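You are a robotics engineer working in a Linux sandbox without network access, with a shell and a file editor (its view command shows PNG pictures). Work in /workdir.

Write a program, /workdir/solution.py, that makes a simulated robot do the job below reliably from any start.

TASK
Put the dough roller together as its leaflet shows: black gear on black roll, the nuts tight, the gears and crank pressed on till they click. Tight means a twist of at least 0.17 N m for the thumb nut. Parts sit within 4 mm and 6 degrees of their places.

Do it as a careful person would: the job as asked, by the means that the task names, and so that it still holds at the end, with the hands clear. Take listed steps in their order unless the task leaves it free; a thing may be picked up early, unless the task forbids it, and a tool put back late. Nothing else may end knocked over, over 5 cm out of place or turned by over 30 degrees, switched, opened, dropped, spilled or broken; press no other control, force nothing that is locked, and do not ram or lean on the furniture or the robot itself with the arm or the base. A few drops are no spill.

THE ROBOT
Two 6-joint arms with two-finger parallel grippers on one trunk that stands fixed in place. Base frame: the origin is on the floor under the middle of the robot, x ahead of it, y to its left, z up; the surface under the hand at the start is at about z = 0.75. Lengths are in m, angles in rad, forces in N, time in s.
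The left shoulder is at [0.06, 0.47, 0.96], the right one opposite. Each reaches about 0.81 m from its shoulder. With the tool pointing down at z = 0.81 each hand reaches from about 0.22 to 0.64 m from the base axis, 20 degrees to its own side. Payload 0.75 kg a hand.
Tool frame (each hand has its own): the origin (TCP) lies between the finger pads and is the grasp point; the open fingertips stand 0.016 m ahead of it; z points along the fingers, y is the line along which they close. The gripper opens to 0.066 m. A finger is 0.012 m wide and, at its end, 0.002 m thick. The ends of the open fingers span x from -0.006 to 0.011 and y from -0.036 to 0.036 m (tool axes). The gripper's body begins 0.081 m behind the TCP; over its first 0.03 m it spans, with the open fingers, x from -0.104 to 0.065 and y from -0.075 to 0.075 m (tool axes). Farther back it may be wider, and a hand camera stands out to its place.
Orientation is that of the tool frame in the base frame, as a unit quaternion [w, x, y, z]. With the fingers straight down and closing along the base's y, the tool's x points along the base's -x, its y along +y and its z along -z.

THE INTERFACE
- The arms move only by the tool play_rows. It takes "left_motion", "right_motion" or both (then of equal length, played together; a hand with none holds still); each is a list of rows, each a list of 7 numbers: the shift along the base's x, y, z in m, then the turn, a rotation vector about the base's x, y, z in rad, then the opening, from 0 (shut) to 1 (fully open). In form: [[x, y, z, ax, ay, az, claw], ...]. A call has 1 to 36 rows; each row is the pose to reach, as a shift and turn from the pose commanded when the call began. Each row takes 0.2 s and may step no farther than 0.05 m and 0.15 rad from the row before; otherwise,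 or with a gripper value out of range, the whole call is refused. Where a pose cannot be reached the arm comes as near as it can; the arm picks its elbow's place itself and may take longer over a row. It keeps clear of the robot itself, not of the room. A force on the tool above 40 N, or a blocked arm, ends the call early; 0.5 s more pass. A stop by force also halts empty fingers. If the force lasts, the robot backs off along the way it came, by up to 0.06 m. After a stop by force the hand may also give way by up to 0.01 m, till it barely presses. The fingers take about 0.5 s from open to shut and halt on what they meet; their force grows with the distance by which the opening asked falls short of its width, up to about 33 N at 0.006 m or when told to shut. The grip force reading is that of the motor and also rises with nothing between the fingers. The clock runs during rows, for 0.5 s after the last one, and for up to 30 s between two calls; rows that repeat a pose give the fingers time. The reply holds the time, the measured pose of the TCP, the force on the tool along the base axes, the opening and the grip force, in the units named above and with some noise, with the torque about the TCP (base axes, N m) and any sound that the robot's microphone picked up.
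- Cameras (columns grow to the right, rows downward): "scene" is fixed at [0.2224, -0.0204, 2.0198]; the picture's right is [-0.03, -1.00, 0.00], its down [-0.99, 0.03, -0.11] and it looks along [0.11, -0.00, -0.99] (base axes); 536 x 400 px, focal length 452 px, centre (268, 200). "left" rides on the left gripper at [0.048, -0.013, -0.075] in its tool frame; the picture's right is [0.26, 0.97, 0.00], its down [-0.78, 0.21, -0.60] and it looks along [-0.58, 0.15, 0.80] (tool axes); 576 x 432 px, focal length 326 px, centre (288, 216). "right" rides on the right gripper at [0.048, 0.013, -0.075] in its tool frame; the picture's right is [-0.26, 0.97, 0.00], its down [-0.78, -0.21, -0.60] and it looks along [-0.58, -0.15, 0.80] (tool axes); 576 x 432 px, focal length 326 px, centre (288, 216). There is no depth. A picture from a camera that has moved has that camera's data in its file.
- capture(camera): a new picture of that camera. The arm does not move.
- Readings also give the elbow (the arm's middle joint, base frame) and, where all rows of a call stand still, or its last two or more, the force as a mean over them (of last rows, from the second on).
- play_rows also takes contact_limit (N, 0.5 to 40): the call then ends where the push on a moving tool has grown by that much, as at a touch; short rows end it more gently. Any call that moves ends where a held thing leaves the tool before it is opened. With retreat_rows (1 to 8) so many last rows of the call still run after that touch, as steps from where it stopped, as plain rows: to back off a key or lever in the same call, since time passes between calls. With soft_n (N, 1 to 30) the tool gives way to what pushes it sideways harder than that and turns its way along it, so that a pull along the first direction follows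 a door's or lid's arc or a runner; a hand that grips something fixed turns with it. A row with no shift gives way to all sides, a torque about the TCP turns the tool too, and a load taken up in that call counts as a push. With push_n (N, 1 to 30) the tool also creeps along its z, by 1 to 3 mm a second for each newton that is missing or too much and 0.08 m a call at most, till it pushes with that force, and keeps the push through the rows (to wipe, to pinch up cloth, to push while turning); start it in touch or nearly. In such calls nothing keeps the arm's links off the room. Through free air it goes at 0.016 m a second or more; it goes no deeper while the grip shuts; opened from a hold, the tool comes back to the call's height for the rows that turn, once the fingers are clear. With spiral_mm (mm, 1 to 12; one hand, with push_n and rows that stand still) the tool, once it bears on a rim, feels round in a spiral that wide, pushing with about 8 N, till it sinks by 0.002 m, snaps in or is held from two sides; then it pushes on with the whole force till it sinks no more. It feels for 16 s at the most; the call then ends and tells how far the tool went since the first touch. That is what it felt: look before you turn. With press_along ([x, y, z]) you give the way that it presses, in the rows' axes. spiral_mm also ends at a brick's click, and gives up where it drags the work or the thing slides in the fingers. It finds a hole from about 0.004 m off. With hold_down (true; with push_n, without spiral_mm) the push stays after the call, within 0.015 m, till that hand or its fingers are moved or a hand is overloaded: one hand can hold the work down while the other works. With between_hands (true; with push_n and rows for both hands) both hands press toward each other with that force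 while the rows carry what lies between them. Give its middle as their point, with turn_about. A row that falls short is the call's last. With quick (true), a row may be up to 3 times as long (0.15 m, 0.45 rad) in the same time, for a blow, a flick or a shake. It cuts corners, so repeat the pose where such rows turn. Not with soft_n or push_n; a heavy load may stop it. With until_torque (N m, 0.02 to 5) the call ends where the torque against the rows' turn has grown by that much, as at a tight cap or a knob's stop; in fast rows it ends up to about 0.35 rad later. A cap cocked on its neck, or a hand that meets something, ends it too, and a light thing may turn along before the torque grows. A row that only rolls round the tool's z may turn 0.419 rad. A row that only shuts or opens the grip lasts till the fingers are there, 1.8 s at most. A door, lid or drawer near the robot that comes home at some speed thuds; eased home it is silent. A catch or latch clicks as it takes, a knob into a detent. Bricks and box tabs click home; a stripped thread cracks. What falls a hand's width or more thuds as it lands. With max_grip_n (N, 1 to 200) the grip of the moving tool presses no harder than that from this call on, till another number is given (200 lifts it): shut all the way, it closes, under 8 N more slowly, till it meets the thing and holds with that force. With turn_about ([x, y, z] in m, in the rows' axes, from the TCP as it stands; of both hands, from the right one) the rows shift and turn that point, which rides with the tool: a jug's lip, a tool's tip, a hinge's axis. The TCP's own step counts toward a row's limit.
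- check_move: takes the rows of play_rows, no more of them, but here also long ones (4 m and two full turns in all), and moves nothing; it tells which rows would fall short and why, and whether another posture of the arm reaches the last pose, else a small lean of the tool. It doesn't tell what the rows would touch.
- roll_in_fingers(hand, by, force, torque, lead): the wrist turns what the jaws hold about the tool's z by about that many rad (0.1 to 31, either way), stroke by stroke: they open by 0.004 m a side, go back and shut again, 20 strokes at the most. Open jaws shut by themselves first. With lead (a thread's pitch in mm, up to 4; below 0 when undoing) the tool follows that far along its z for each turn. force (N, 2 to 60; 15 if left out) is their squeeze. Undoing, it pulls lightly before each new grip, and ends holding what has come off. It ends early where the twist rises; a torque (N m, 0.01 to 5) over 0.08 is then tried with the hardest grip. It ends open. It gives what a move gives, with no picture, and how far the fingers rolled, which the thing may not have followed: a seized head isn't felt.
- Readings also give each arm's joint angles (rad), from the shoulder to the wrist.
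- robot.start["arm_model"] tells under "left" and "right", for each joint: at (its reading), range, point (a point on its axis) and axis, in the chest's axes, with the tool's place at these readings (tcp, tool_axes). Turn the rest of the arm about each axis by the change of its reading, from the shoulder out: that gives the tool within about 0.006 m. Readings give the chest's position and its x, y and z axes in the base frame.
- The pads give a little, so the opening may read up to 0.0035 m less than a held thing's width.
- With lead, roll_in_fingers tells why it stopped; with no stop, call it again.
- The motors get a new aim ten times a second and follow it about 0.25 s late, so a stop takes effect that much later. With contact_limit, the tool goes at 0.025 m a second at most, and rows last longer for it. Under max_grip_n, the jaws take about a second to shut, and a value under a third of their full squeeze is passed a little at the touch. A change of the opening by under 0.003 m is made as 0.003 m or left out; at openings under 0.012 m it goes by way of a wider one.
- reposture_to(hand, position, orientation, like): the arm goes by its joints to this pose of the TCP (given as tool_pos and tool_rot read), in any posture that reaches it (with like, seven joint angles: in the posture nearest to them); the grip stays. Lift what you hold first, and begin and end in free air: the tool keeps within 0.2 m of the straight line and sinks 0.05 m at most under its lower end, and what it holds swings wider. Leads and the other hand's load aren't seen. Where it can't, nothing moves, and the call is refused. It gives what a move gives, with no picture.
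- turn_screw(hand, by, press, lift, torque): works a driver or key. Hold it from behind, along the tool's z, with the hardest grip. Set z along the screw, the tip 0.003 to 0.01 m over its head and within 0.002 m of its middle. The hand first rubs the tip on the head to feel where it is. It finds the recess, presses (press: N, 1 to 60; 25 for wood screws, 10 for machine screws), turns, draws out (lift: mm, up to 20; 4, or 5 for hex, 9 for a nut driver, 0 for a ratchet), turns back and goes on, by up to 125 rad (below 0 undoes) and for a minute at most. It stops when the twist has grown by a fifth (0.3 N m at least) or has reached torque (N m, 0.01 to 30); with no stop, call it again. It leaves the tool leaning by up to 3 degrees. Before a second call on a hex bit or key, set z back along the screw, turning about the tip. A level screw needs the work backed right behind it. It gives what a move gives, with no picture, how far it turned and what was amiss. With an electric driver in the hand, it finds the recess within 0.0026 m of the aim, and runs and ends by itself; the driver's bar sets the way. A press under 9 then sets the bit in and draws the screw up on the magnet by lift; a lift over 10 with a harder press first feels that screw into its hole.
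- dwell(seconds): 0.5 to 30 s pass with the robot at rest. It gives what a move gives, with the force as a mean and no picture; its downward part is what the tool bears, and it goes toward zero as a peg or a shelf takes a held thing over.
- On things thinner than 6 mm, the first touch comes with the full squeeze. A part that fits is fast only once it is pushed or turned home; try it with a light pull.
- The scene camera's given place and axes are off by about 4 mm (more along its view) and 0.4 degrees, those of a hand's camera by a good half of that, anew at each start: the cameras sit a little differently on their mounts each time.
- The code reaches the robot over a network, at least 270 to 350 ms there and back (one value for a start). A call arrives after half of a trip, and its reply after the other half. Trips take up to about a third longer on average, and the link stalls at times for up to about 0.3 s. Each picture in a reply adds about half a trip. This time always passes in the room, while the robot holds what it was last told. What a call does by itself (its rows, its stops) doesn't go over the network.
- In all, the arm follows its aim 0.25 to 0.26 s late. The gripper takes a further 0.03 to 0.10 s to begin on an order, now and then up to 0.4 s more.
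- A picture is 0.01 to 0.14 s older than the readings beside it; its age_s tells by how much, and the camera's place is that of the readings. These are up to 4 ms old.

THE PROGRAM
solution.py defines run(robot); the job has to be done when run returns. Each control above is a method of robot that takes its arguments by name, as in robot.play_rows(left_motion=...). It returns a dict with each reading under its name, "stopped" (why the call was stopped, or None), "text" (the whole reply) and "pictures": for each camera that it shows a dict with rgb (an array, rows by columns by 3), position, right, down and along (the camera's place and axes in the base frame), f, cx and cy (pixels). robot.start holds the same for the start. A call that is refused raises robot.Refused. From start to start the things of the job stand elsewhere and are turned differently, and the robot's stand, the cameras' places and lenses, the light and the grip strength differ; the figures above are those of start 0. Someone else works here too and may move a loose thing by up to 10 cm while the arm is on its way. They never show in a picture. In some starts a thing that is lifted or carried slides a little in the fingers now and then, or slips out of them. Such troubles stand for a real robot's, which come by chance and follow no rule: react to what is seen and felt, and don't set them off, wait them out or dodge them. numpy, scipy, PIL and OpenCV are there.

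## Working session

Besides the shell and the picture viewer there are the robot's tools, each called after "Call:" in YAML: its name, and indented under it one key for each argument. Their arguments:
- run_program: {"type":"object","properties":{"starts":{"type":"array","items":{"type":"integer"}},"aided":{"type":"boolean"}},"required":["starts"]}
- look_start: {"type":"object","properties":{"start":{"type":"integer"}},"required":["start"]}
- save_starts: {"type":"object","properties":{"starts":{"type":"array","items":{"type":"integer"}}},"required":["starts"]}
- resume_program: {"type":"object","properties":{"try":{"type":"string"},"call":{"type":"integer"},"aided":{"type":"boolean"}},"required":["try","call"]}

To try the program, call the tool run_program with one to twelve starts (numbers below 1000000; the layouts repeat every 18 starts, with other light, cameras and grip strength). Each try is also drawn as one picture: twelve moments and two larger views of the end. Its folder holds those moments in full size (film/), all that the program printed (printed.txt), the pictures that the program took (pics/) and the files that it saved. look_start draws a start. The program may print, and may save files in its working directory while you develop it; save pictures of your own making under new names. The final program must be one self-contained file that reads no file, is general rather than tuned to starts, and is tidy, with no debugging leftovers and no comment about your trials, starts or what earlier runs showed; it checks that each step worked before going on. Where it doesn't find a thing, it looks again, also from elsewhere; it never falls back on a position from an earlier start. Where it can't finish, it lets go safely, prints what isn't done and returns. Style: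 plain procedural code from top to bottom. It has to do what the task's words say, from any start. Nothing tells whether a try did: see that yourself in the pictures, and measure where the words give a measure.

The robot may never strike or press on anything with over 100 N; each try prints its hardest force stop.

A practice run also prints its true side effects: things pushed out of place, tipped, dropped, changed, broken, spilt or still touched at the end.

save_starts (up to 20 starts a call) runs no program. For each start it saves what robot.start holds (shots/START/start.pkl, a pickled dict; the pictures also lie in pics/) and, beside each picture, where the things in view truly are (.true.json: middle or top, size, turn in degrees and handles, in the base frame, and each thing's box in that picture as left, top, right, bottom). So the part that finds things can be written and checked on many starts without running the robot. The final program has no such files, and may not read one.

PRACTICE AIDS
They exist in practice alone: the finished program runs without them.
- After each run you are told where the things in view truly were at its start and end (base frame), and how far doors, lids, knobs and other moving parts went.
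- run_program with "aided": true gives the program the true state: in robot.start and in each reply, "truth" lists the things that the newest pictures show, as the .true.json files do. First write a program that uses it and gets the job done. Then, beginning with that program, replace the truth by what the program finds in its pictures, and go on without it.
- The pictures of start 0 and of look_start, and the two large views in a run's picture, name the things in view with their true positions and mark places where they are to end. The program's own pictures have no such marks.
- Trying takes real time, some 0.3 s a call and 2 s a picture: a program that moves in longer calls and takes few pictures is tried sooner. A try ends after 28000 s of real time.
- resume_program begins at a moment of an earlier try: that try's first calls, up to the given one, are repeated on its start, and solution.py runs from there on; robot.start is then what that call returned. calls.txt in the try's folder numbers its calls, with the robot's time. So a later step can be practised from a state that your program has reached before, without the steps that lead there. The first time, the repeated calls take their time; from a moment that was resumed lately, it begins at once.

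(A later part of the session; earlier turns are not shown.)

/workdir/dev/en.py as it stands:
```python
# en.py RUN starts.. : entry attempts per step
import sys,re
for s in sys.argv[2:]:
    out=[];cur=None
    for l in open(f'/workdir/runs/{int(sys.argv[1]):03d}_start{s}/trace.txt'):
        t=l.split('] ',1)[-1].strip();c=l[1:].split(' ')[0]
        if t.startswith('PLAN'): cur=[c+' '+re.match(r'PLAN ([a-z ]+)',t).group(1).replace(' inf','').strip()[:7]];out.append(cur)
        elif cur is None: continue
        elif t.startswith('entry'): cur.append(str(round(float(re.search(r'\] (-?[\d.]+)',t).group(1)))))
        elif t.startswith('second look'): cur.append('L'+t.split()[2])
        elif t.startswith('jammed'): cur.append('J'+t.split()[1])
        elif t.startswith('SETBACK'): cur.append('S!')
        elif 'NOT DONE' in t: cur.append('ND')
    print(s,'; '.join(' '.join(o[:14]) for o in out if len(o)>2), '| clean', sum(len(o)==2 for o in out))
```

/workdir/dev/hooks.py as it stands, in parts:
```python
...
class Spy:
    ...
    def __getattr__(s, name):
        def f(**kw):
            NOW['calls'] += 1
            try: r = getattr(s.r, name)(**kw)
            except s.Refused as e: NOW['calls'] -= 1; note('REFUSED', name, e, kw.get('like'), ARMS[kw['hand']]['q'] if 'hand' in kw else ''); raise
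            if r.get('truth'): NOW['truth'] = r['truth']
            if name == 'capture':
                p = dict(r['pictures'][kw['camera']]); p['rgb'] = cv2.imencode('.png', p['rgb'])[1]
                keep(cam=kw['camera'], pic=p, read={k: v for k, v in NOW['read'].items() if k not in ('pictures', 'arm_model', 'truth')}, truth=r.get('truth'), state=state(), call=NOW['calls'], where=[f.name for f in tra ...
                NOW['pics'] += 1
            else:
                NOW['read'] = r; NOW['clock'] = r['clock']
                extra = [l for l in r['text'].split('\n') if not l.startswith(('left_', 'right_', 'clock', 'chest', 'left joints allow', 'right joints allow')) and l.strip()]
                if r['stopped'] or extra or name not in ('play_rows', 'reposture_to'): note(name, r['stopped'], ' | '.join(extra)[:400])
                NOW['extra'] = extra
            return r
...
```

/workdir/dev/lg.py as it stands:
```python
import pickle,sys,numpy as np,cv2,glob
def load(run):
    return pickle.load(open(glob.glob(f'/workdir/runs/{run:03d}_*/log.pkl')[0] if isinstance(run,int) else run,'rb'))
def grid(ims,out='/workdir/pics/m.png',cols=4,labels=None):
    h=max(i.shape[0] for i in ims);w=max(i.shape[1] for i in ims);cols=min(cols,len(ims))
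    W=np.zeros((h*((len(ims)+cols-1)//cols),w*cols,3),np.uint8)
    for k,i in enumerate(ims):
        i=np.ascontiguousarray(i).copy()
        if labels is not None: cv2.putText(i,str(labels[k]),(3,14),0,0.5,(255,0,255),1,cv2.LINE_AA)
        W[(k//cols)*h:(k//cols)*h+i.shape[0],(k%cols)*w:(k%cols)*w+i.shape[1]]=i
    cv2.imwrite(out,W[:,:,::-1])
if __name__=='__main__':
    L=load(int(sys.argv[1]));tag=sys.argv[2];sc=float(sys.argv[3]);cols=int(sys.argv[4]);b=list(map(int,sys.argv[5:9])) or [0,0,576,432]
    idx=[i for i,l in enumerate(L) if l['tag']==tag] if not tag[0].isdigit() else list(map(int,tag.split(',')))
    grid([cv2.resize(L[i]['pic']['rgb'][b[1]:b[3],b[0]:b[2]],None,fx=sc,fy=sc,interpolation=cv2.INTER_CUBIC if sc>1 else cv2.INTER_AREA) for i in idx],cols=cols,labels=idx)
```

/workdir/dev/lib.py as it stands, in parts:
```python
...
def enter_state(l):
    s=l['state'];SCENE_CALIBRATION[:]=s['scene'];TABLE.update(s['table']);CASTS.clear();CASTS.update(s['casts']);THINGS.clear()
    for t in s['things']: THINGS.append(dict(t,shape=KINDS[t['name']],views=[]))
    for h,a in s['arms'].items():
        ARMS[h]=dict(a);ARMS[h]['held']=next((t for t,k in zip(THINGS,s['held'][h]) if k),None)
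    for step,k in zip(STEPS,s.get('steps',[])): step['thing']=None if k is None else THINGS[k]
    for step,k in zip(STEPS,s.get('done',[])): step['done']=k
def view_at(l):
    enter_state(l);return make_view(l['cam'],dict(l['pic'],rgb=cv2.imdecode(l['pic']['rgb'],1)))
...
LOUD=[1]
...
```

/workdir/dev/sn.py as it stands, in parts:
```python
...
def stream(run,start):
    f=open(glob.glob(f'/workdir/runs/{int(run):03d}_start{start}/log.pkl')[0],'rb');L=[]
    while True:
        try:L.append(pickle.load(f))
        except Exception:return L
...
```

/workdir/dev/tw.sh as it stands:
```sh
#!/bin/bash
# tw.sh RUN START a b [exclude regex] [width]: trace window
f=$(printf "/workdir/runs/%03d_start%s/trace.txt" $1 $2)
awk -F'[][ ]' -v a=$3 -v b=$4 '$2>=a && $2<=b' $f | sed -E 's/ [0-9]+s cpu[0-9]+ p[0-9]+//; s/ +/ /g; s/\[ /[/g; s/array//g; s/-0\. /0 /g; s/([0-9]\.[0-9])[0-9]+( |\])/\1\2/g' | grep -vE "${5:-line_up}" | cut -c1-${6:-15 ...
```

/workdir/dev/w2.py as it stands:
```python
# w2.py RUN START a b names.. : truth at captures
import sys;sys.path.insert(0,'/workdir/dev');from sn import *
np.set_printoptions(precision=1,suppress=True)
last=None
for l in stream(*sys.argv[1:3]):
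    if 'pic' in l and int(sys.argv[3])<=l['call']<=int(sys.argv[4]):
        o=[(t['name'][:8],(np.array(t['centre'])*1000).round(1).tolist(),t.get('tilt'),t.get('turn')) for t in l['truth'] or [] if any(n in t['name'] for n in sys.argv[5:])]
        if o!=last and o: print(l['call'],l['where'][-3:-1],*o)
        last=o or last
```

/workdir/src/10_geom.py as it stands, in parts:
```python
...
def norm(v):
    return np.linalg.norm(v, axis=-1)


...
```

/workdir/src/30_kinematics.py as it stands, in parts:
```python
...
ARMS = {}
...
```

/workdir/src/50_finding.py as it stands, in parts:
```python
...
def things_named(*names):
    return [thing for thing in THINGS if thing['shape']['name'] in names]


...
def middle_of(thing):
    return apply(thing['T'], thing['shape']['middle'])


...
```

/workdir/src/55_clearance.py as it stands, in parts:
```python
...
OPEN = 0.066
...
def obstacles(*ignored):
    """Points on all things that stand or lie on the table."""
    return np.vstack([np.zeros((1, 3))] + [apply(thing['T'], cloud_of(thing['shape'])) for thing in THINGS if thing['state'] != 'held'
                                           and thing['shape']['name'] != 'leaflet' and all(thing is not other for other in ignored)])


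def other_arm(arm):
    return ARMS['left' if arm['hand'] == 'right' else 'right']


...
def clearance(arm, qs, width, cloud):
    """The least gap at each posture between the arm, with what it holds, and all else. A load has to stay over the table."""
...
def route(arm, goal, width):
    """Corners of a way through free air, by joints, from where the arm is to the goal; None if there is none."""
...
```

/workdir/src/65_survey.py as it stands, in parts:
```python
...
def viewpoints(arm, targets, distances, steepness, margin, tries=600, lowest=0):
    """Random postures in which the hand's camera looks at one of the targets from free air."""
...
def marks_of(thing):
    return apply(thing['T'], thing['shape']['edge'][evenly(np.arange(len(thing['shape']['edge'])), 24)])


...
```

```bash
cd /workdir && cat > dev/w12.py <<'E'
exec(open('dev/lib.py').read());LOUD[0]=0
def at(run,s,c): 
    L=[l for l in stream(run,s) if 'state' in l and l.get('call',1e9)<=c];p=[l for l in L if 'pic' in l]
    S={}
    for h in ('left','right'):
        l=[l for l in p if l['cam']==h][2];v=view_at(l);S[h]=dict(v,image=None)
    enter_state(L[-1] if c<1e8 else stream(run,s)[-1])
    for h in S: ARMS[h]['sample view']=S[h]
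def why(arm,thing):
    points=marks_of(thing);spot=points.mean(0);radius=norm(points-spot).max()
    a=viewpoints(arm,spot,(0.11+0.8*radius,0.16+1.6*radius),(32,82),-1,1600)
    c=clearance(arm,a,OPEN,obstacles()[::4]) if len(a) else np.zeros(0)
    ok=a[c>0.016]
    print(thing['shape']['name'],arm['hand'],spot,'reachable',len(a),'clear',len(ok),'routes',[route(arm,q,OPEN) is not None for q in ok[:3]],'own clearance',clearance(arm,arm['q'],OPEN,obstacles())*1000)
if __name__=='__main__':
  for s,name in ((0,'nut'),(8,'nut'),(6,'crank')):
    at(19,s,1e9);t=min([t for t in things_named(name) if t['state']=='loose'],key=lambda t:norm(middle_of(t)-(0.28,0,0.76)))
    print(s,[a['q'] for a in ARMS.values()])
    for arm in ARMS.values(): why(arm,t)
  for s,c in ((4,199),(4,780),(5,454),(6,201),(6,879)):
    at(19,s,c);arm=[a for a in ARMS.values() if a['held']][0];why(other_arm(arm),arm['held'])
E
python3 dev/w12.py; dev/tw.sh 19 6 1378 1566 "line_up|held|frame" 130 | head -60
```

```text
0 [array([ 0.17, -0.57,  1.96, -0.02,  1.72,  0.21]), array([ 0.15, -0.56,  1.96,  0.04,  1.77,  0.18])]
nut left [0.27 0.   0.76] reachable 400 clear 52 routes [True, True, True] own clearance [30.]
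nut right [0.27 0.   0.76] reachable 400 clear 69 routes [True, True, True] own clearance [30.]
8 [array([ 0.17, -0.57,  1.96, -0.06,  1.78,  0.17]), array([ 0.18, -0.56,  1.96,  0.01,  1.73,  0.17])]
nut left [0.28 0.   0.76] reachable 400 clear 57 routes [True, True, True] own clearance [30.]
nut right [0.28 0.   0.76] reachable 400 clear 52 routes [True, True, True] own clearance [30.]
6 [array([ 0.21, -0.56,  1.95, -0.1 ,  1.74,  0.14]), array([0.23, 0.08, 1.6 , 0.06, 0.82, 2.51])]
crank left [ 1.06 -0.19  0.77] reachable 0 clear 0 routes [] own clearance [30.]
crank right [ 1.06 -0.19  0.77] reachable 0 clear 0 routes [] own clearance [30.]
block left [ 0.4  -0.07  0.86] reachable 400 clear 3 routes [True, True, True] own clearance [30.]
nut left [ 0.35 -0.07  0.87] reachable 400 clear 0 routes [] own clearance [30.]
block right [0.4  0.06 0.86] reachable 400 clear 1 routes [True] own clearance [30.]
block left [ 0.4  -0.06  0.86] reachable 400 clear 2 routes [True, True] own clearance [30.]
nut right [0.44 0.07 0.87] reachable 366 clear 0 routes [] own clearance [30.]
[1378] inspect crank 0.6 at [601. -337. 770.] up [-0.0 1. -0.0]
[1378] PLAN crank 2.4 right [22. 0. -52.] [-0.0 0.5 -0.8] [-0.6 0.5 -0.6] [117. -15.5]
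[1380] sight 0.6 303 [-0.2 -0.5 2.6]
[1382] sight 0.6 299 [-0.3 -0.2 2.3]
[1386] at grasp [0.4 -0.3 0.2] 
[1387] grip 18.6 of 19.2
[1398] entry [0. 0. 0.] 2.3 [0.7 -2.3 -0.0]
[1399] press 0 left 13.6 F [0.5, -3.6, 0.5] T [0.17, 0.14, 0.1] w 0.0 g 32.7 [1.9 0.1 0.8 0.2 -0.1 0.1]
[1400] press 4 left 1.1 F [-0.8, -1.0, -1.5] T [-0.06, -0.08, -0.0] w 0.0 g 32.9 [-1.1 -0.4 0.8 -0.1 0.4 -0.5]
[1401] press 2 left -0.3 F [-0.6, -4.4, -1.3] T [0.1, 0.0, 0.1] w 0.0 g 33.5 [1.2 -0.0 1.6 -0.1 0. 0.0]
[1402] press 2 left -0.4 F [1.0, -4.8, 1.4] T [0.09, 0.13, 0.2] w 0.0 g 33.1 [1.6 -0.0 1.1 -0.0 -0.1 0.0]
[1403] press 6 left -0.9 F [-0.6, -9.5, 1.1] T [0.22, 0.09, 0.3] w 0.0 g 33.1 [1.5 -0.2 1.0 -0.2 -0.1 -0.0]
[1404] play_rows None heard: snap
[1404] press 10 left -2.6 F [2.0, -13.1, 1.5] T [0.28, 0.09, 0.4] w 0.0 g 33.4 [1.5 -0.6 0.8 -0.5 0.2 -0.3]
[1410] seat 0.2 0.2 [287 209] [-3.2 13.4 0.4 26.6 3.2 -3.2] truth None
[1410] STEP crank NOT DONE
[1414] inspect crank 0.2 at [403. -140. 771.] up [-0.0 0.9 0.3]
[1417] inspect crank 0.2 at [405. -143. 765.] up [-0.1 0.9 -0.0]
[1426] search crank 0.4 at [409. -129. 786.] up [-0.0 -0.9 -0.3]
[1430] inspect crank 0.2 at [409. -128. 784.] up [-0.1 -0.8 -0.5]
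[1432] inspect crank 0.2 at [409. -125. 781.] up [-0.0 -0.9 -0.3]
[1460] search crank 0.2 at [340. -650. 782.] up [0.5 -0.7 -0.3]
[1464] inspect crank 0.3 at [410. -144. 776.] up [0.1 0.9 -0.2]
[1466] inspect crank 0.3 at [409. -143. 775.] up [0.1 0.9 -0.2]
[1494] search crank 0.4 at [359. -133. 773.] up [0.0 0.9 -0.3]
[1498] inspect crank 0.3 at [358. -131. 776.] up [-0.0 0.9 -0.2]
[1500] inspect crank 0.3 at [358. -133. 777.] up [0.0 0.9 -0.2]
[1500] PLAN crank 1.9 right [15.5 0. 0. ] [0.0 0.8 -0.5] [-0.3 0.9 -0.1] [117. -15.5]
[1504] sight 0.3 223 [-0.9 -1.5 -0.6]
[1506] sight 0.3 193 [-1.5 -1.6 -0.5]
[1510] at grasp [0.0 0.1 0.2] 
[1511] grip 0.0 of 19.8
[1514] SETBACK the fingers missed the crank
[1520] inspect crank 0.3 at [356. -145. 783.] up [0.0 -0.9 -0.1]
[1522] inspect crank 0.3 at [358. -133. 777.] up [0.0 0.9 -0.2]
[1531] search crank 0.4 at [409. -132. 784.] up [0.0 -0.9 -0.1]
[1535] inspect crank 0.3 at [411. -132. 784.] up [-0.0 -0.9 -0.2]
[1537] inspect crank 0.3 at [411. -134. 785.] up [-0.0 -0.9 -0.1]
[1565] search crank 0.3 at [1054. -201. 764.] up [-0.1 0.9 -0.3]
[1565] Traceback (most recent call last):
```

```bash
cd /workdir && python3 dev/sn.py 19 6 seat,1410-1411 380 >/dev/null; cp pics/m.png pics/a.png;  python3 dev/sn.py 19 4 sight,held,161-195 300 > /dev/null; python3 - <<'E'
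import cv2,numpy as np
a=cv2.imread('/workdir/pics/a.png')[:, :760];b=cv2.imread('/workdir/pics/m.png')[:240]
o=np.zeros((a.shape[0]+b.shape[0],max(a.shape[1],b.shape[1]),3),np.uint8);o[:a.shape[0],:a.shape[1]]=a;o[a.shape[0]:,:b.shape[1]]=b;cv2.imwrite('/workdir/pics/m.png',o)
E
dev/tw.sh 19 4 157 195 "line_up|frame" 150; python3 dev/w2.py 19 4 150 195 block | cut -c1-120
```

```text
[157] seat 0.7 0.7 [257 438] [-0.9 0.4 0.4 0.3 -0.0 -1.1 ] truth (([-1. , 2. , 0.5]), 0, None)
[157] STEP tray done
[161] inspect block 0.7 at [354. -204. 770.] up [-0.0 0.2 0.9] err [4. 1. 0.] tilt 12
[161] PLAN block 0.0 right [0. 0. 18.] [0. -0.2 -0.9] [0. 0 -1.] [70.1 0. ]
[163] sight 0.7 424 [0.0 -0.1 -0.3 ]
[165] sight 0.7 422 [-0.1 -0.2 -0.0]
[170] at grasp [-0.4 0.1 0.0] 
[171] grip 22.8 of 23.0
[173] held 0.7 0.7 [400] 1 [0.5 -0.1 -0.4 -0.0 0.1 -0.0] [0.5 -0.2 -0.5 0.2 0.2 -0.0] 22.8
[176] held 0.4 0.4 [378] 5 [1.4 0.0 -0.9 0.1 -0.7 -0.1 ] [-2.9 0.0 -0.2 -0.3 -10.6 -0.5] 22.6
[180] held 0.4 0.4 [335] 1 [0.0 0.0 -0.1 0.1 -0.0 -0.0] [-0.8 0.0 -2.5 0.2 -3.0 -0.0] 22.6
[184] held 0.4 0.4 [335] 1 [-0.0 0.0 -0.0 0.1 -0.0 -0.1 ] [-0.8 0.0 -2.6 0.3 -3.1 -0.0] 22.6
[194] held 0.4 0.4 [335] 1 [-0.0 0.0 0.1 0.1 -0.0 -0.0] [-0.1 -0.0 0.1 0.4 -0.1 -0.0] 22.6
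155 ['work_on', 'check_seat'] ('bearing ', [350.0, -205.0, 770.0], 12, None) ('bearing ', [734.0, -387.0, 763.0], 0, Non
173 ['work_on', 'pick'] ('bearing ', [348.0, -206.0, 812.0], 12, None) ('bearing ', [734.0, -387.0, 763.0], 0, None)
176 ['hover', 'seat_seen'] ('bearing ', [393.0, -72.0, 882.0], 0, None) ('bearing ', [734.0, -387.0, 763.0], 0, None)
180 ['hover', 'seat_seen'] ('bearing ', [397.0, -71.0, 881.0], 11, None) ('bearing ', [734.0, -387.0, 763.0], 0, None)
184 ['hover', 'seat_seen'] ('bearing ', [397.0, -72.0, 882.0], 11, None) ('bearing ', [734.0, -387.0, 763.0], 0, None)
194 ['hover', 'seat_seen'] ('bearing ', [398.0, -72.0, 852.0], 11, None) ('bearing ', [734.0, -387.0, 763.0], 0, None)
```

View /workdir/pics/m.png

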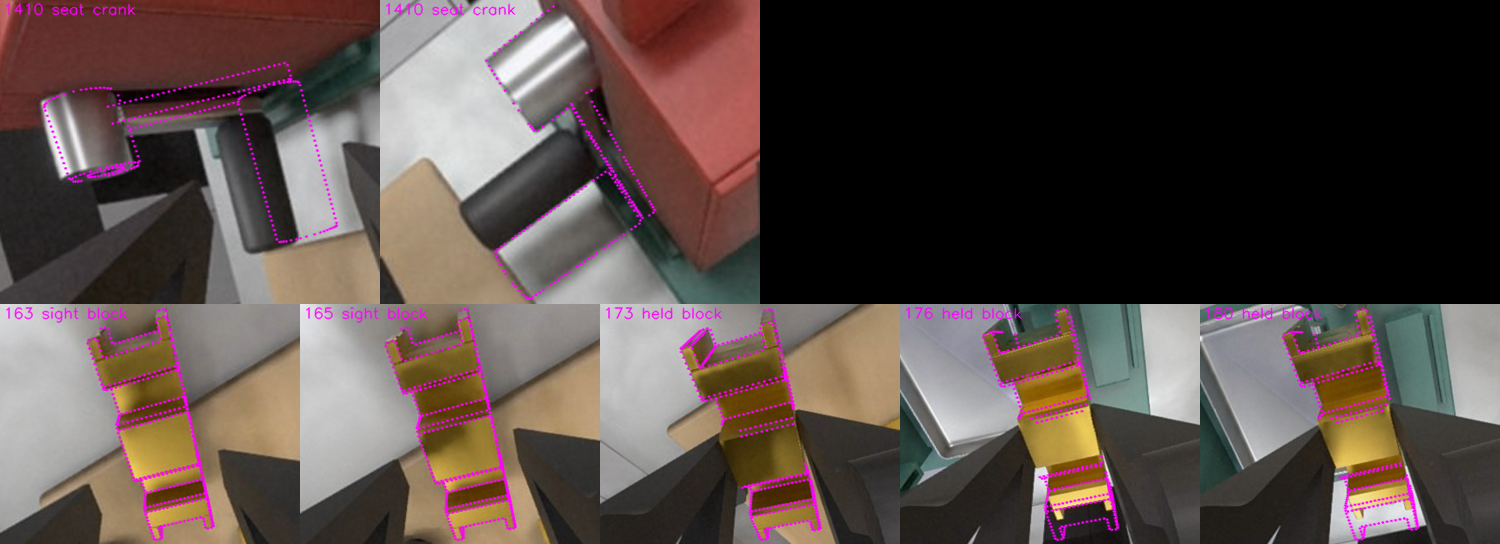

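```bash
cd /workdir && dev/tw.sh 19 3 233 303 "line_up|frame |sight" 135 | cut -c1-135; for s in 2 5 8; do grep -E "  seat" runs/019_start$s/trace.txt | head -3 | sed -E 's/ [0-9]+s cpu[0-9]+ p[0-9]+//; s/ +/ /g; s/\[ /[/g; s/array//g' | cut -c1-140; done;  python3 dev/sn.py 19 3 held,seat,233-303 300 > /dev/null
```

```text
[233] inspect tray 0.6 at [630. -168. 766.] up [0 -0.0 1. ] err [3. 1. -1.] tilt 0
[233] PLAN tray 1.2 right [12. 59.9 12. ] [0.1 0.0 -0.9] [0.2 0. -0.9] [0. 0.]
[234] play_rows None stops so far: 1
[235] play_rows None stops so far: 1
[237] play_rows None stops so far: 1
[239] play_rows None stops so far: 1
[240] play_rows None stops so far: 1
[241] play_rows None stops so far: 1
[241] at grasp [-0.1 0.2 -0.0] 
[242] play_rows None stops so far: 1
[242] grip 2.0 of 2.0
[243] play_rows None stops so far: 1
[244] held 0.3 0.4 [129] 5 [-0.5 -1.1 -1.1 -0.1 0.1 -0.4] [-1.8 -3. -4.5 4.1 -0.7 -1.8] 2.0
[245] play_rows None stops so far: 1
[246] held 0.3 0.6 [117] 5 [-0.1 -0.2 -1.7 0.3 -0.0 0.1] [-0.0 0.2 -3.2 1.3 -3.2 2.0] 2.0
[247] play_rows None stops so far: 1
[248] play_rows None stops so far: 1
[249] play_rows None stops so far: 1
[250] play_rows None stops so far: 1
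[251] play_rows None stops so far: 1
[252] play_rows None stops so far: 1
[253] play_rows None stops so far: 1
[254] play_rows None stops so far: 1
[255] play_rows None stops so far: 1
[256] held 0.6 0.6 [114] 1 [-0.2 0.0 -0.0 -0.0 0.0 -0.1] [-0.0 -0.7 -0.1 2.7 1.5 0.8] 2.0
[257] play_rows None stops so far: 1
[258] play_rows None stops so far: 1
[258] entry [0. 0. 0.] -0.9 [-0.7 -1.0 -0.9]
[259] play_rows None stops so far: 1
[259] slide 52 0.5
[260] play_rows None stops so far: 1
[260] slide 34 -0.9
[261] play_rows None stops so far: 1
[261] slide 16 -2.6
[262] play_rows None stops so far: 1
[262] slide 2 2.4
[263] play_rows None stops so far: 1
[263] slide -4 7.1
[264] play_rows None stops so far: 1
[264] harder 12.0
[264] jammed 3.5
[265] play_rows None stops so far: 1
[266] held 0.6 0.6 [113] 1 [-0.6 0.1 -0.8 0.0 -0.0 -0.0] [-0.6 -1.1 -1.6 3.0 3.6 0.2] 2.0
[267] play_rows None stops so far: 1
[268] play_rows None stops so far: 1
[269] play_rows None stops so far: 1
[270] play_rows None stops so far: 1
[270] entry [0. 0. 0.] 1.3 [0.4 0.9 1.2]
[271] play_rows None stops so far: 1
[271] slide 55 0.6
[272] play_rows None stops so far: 1
[272] slide 37 1.0
[273] play_rows None stops so far: 1
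[273] slide 19 0.8
[274] play_rows None stops so far: 1
[274] slide 2 2.6
[275] play_rows None stops so far: 1
[275] slide -4 8.1
[276] play_rows None stops so far: 1
[276] harder 10.4
[277] play_rows None stops so far: 1
[278] play_rows None stops so far: 1
[279] play_rows None stops so far: 1
[281] play_rows None stops so far: 1
[282] seat 0.4 0.6 [193 356] [-2.4 4.8 1.1 2.8 1.7 0.8] truth (([-1.9, 4.1, 3.5]), 2, None)
[282] STEP tray NOT DONE
[282] PLAN tray inf
[282] SETBACK no way to take hold of the tray
[283] play_rows None stops so far: 1
[284] play_rows None stops so far: 1
[286] play_rows None stops so far: 1
[287] play_rows None stops so far: 1
[288] play_rows None stops so far: 1
[289] inspect tray 0.8 at [405. 11. 773.] up [-0.0 -0.0 1. ] err [3. -1. -1.] tilt 2
[289] PLAN tray 1.5 left [-12. 59.9 12. ] [0.2 0.0 -0.9] [0.2 0.0 -0.9] [0. 0.]
[290] play_rows None stops so far: 1
[292] play_rows None stops so far: 1
[294] play_rows None stops so far: 1
[295] play_rows None stops so far: 1
[296] play_rows None stops so far: 1
[297] play_rows None stops so far: 1
[298] play_rows None stops so far: 1
[299] play_rows None stops so far: 1
[300] play_rows None stops so far: 1
[300] at grasp [-0.2 0.5 -1.0] 
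[301] play_rows None stops so far: 1
[301] grip 2.0 of 2.0
[302] play_rows None stops so far: 1
[303] held 0.5 0.4 [181] 5 [-0.8 1.2 -0.3 -0.1 0.1 0.2] [4.1 1.9 -1.1 -2.5 8.7 -0.5] 2.0
[303] SETBACK no free way
[303] RECOVERY SETBACK no free way
[303] RECOVERY SETBACK no free way
[303] RECOVERY SETBACK no free way
[303] RECOVERY SETBACK no free way
[303] RECOVERY SETBACK no free way
[303] GIVEN UP tray
[188] seat 0.61 0.71 [303 448] [0.8 1.32 3.13 -0.21 -0.65 1.15] truth (([-1. , 1. , 0.5]), 0, None)
[211] seat 0.59 0.67 [288 349] [-1.35 0.93 2. 0.07 0.8 -0.29] truth (([-2. , 0.9, 0.5]), 1, None)
[248] seat 0.82 0.82 [407 405] [-0.45 -0.51 0.01 0.08 0.09 0.1 ] truth (([-0. , -0.8, -0. ]), 0, None)
[175] seat 0.47 0.7 [261 434] [-0.51 4.82 5.56 2.62 -0.32 -0.5 ] truth (([-0.9, 5. , 3.5]), 2, None)
[207] seat 0.73 0.71 [234 430] [0.1 0.39 0.13 0.01 -0.26 -0.05] truth (([0. , 2. , 0.5]), 0, None)
[425] seat 0.67 0.7 [408 453] [-0.63 0.88 0.1 0.15 0.24 -0.16] truth (([-0.1, 0.2, -0. ]), 0, None)
[192] seat 0.48 0.65 [180 473] [-0.88 -2.74 -0.52 0.18 1.52 2.1 ] truth (([0. , 1. , 0.5]), 1, None)
[267] seat 0.68 0.76 [202 394] [-2.2 2.4 1.38 -1.07 -0.34 -0.21] truth (([-2. , 3. , 0.5]), 0, None)
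[294] seat 0.69 0.72 [266 428] [-0.62 0.57 -0.73 0.16 -0.15 -0.2 ] truth (([-2. , -0. , 0.5]), 0, None)
```

View /workdir/pics/m.png

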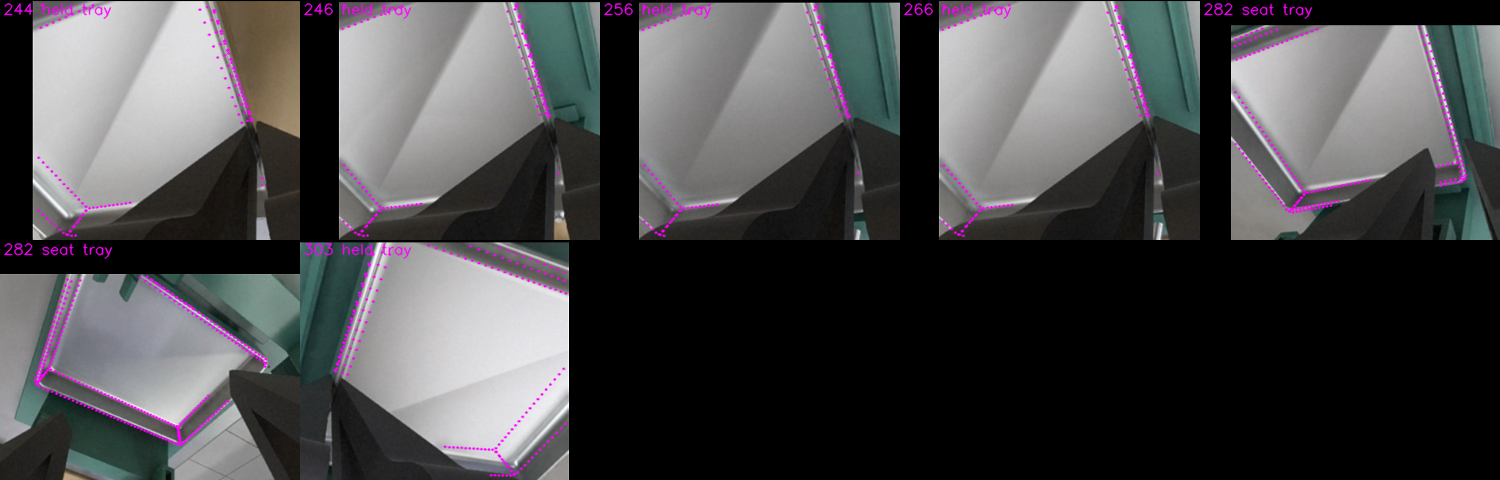

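```bash
cd /workdir && sed -i "s/'right joints allow'))/'right joints allow', 'stops so far'))/" dev/hooks.py
grep -E "entry|slide|harder" runs/019_start5/trace.txt | awk -F'[][ ]' '$2>=1535 && $2<=1764' | sed -E 's/ [0-9]+s cpu[0-9]+ p[0-9]+//; s/ +/ /g; s/([0-9]\.[0-9])[0-9]+/\1/g; s/\[ /[/g' | tr '\n' ' ' | cut -c1-1500; echo; python3 dev/w2.py 19 5 1560 1620 guard | cut -c1-90 | awk '{print $1,$5,$6,$7,$8,$9}' | tr '\n' ';'; echo;  dev/tw.sh 19 6 704 803 "line_up|held|sight|grasp|grip" 130; dev/tw.sh 19 2 390 400 "line_up|held" 130
```

```text
[1544] entry [0. 0. 0.] 2.6 [1.3 -0.2 2.5] [1545] slide 6 14.6 [1546] harder 11.8 [1559] entry [0. 0. 0.] 3.4 [0.3 -2.3 3.4] [1570] entry [0. 0. 0.] 3.1 [0.3 0.0 3.0] [1579] entry [0. 0. 0.] 3.5 [0.9 -0.6 3.5] [1586] entry [1.2 1.2 0. ] 3.8 [0.6 -0.7 3.8] [1599] entry [-1.2 1.2 0. ] 3.7 [0.5 -1.3 3.6] [1607] entry [-1.2 -1.2 0. ] 4.1 [0.2 -0.4 4.1] [1617] entry [1.2 -1.2 0. ] 3.1 [1.1 -0.0 3.1 ] [1623] entry [2.9 1.2 0. ] 3.7 [-0.1 -0.5 3.7] [1629] entry [1.2 2.9 0. ] 3.8 [-0.0 -0.9 3.7] [1634] entry [-1.2 2.9 0. ] 4.0 [0.3 -1.5 4. ] [1645] entry [-2.9 1.2 0. ] 3.8 [-0.6 -0.7 3.8] [1652] entry [-2.9 -1.2 0. ] 3.8 [0.9 -0.0 3.8] [1657] entry [-1.2 -2.9 0. ] 5.0 [0.8 -0.8 5.0] [1662] entry [1.2 -2.9 0. ] 5.2 [0.8 -1.1 5.2] [1667] entry [2.9 -1.2 0. ] 3.5 [0.6 -1.3 3.4] [1728] entry [0. 0. 0.] 2.5 [1.0 0.7 2.4] [1729] slide 6 1.7 [1730] slide 2 5.2 [1731] harder 9.8 [1740] entry [0. 0. 0.] 3.1 [0.8 0.3 3.1] [1756] entry [0. 0. 0.] 0.1 [0.3 -0.2 0.1] [1757] slide 2 0.5 [1758] slide -4 5.3 

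1562 g', [374.0, -10.0, 869.0], 1,;1564 g', [374.0, -10.0, 870.0], 1,;1572 g', [373.0, -12.0, 869.0], 1,;1581 g', [374.0, -11.0, 871.0], 1,;1588 g', [374.0, -12.0, 868.0], 1,;1594 g', [375.0, -6.0, 870.0], 1,;1601 g', [375.0, -7.0, 871.0], 1,;1609 g', [372.0, -6.0, 871.0], 1,;1619 g', [373.0, -9.0, 869.0], 1,;
[708] inspect nut 0.7 at [353. -420. 768.] up [0.0 -0.0 1. ] err [-5. 0 2.] tilt 0
[708] PLAN nut 11.7 right [0. 0. 11.] [-0.4 0.5 -0.7] [0.3 0.6 -0.7] None
[726] down 0.0 [0.8 0.8 4.6]
[735] inspect nut 0.5 at [328. -133. 763.] up [0.9 -0.3 0.0] err [-3. -1. 1.] tilt 90
[738] inspect nut 0.6 at [328. -133. 763.] up [0.9 -0.3 0.0] err [-3. -1. 1.] tilt 90
[738] PLAN nut 11.6 right [0. 0. 11.] [0.0 0.2 -0.9] [-0.0 0.3 -0.9] None
[753] down 0.0 [1.2 0.7 3.8 ]
[760] inspect nut 0.6 at [326. -132. 764.] up [-0.9 -0.4 0 ] err [-4. -1. 2.] tilt 90
[760] PLAN nut 11.6 right [0. 0. 11.] [-0.2 0.4 -0.8] [-0.0 0.3 -0.9] None
[774] down 0.0 [0.4 0.6 4.6]
[782] inspect nut 0.6 at [328. -135. 764.] up [-0.9 -0.4 0.0] err [-3. -1. 2.] tilt 90
[782] PLAN nut 11.6 right [0. 0. 11.] [0 0.3 -0.9] [-0.0 0.3 -0.9] None
[795] down 0.0 [2.0 1.7 4.7]
[802] inspect nut 0.6 at [328. -130. 764.] up [-0.9 -0.3 0. ] err [-3. 0. 2.] tilt 90
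[802] PLAN nut 7.3 left [0. 0. 11.] [0.4 -0.2 -0.8] [0. 0 -1.] None
[390] frame 0.3 0.4 [185] [1.7 -9.5 -4.0 -0.4 0.0 1.4 ]
[400] frame 0.2 0.2 [158] [3.8 -0.7 -1.5 0.0 0.0 -1.2]
[400] SETBACK the frame is not where it was
```

```bash
cd /workdir && for s in 0 1 2 3 4 5 6 8; do python3 dev/w2.py 19 $s 0 9000 frame | awk '{printf "%s %s%s; ", $1,$6,$7}' | cut -c1-330; echo; done; python3 dev/sn.py 19 2 frame,378-400 380 > /dev/null
```

```text
5 [452.0,40.0,; 152 [406.0,6.0,; 

5 [577.0,15.0,; 113 [415.0,-3.0,; 

5 [462.0,50.0,; 137 [400.0,10.0,; 685 [398.0,5.0,; 1063 [396.0,4.0,; 2238 [396.0,5.0,; 2262 [396.0,4.0,; 3135 [396.0,5.0,; 

5 [525.0,40.0,; 218 [398.0,10.0,; 

5 [467.0,-6.0,; 106 [397.0,-2.0,; 

5 [522.0,-29.0,; 108 [409.0,-8.0,; 

5 [510.0,52.0,; 117 [403.0,7.0,; 1103 [403.0,8.0,; 

5 [458.0,47.0,; 137 [401.0,15.0,; 
```

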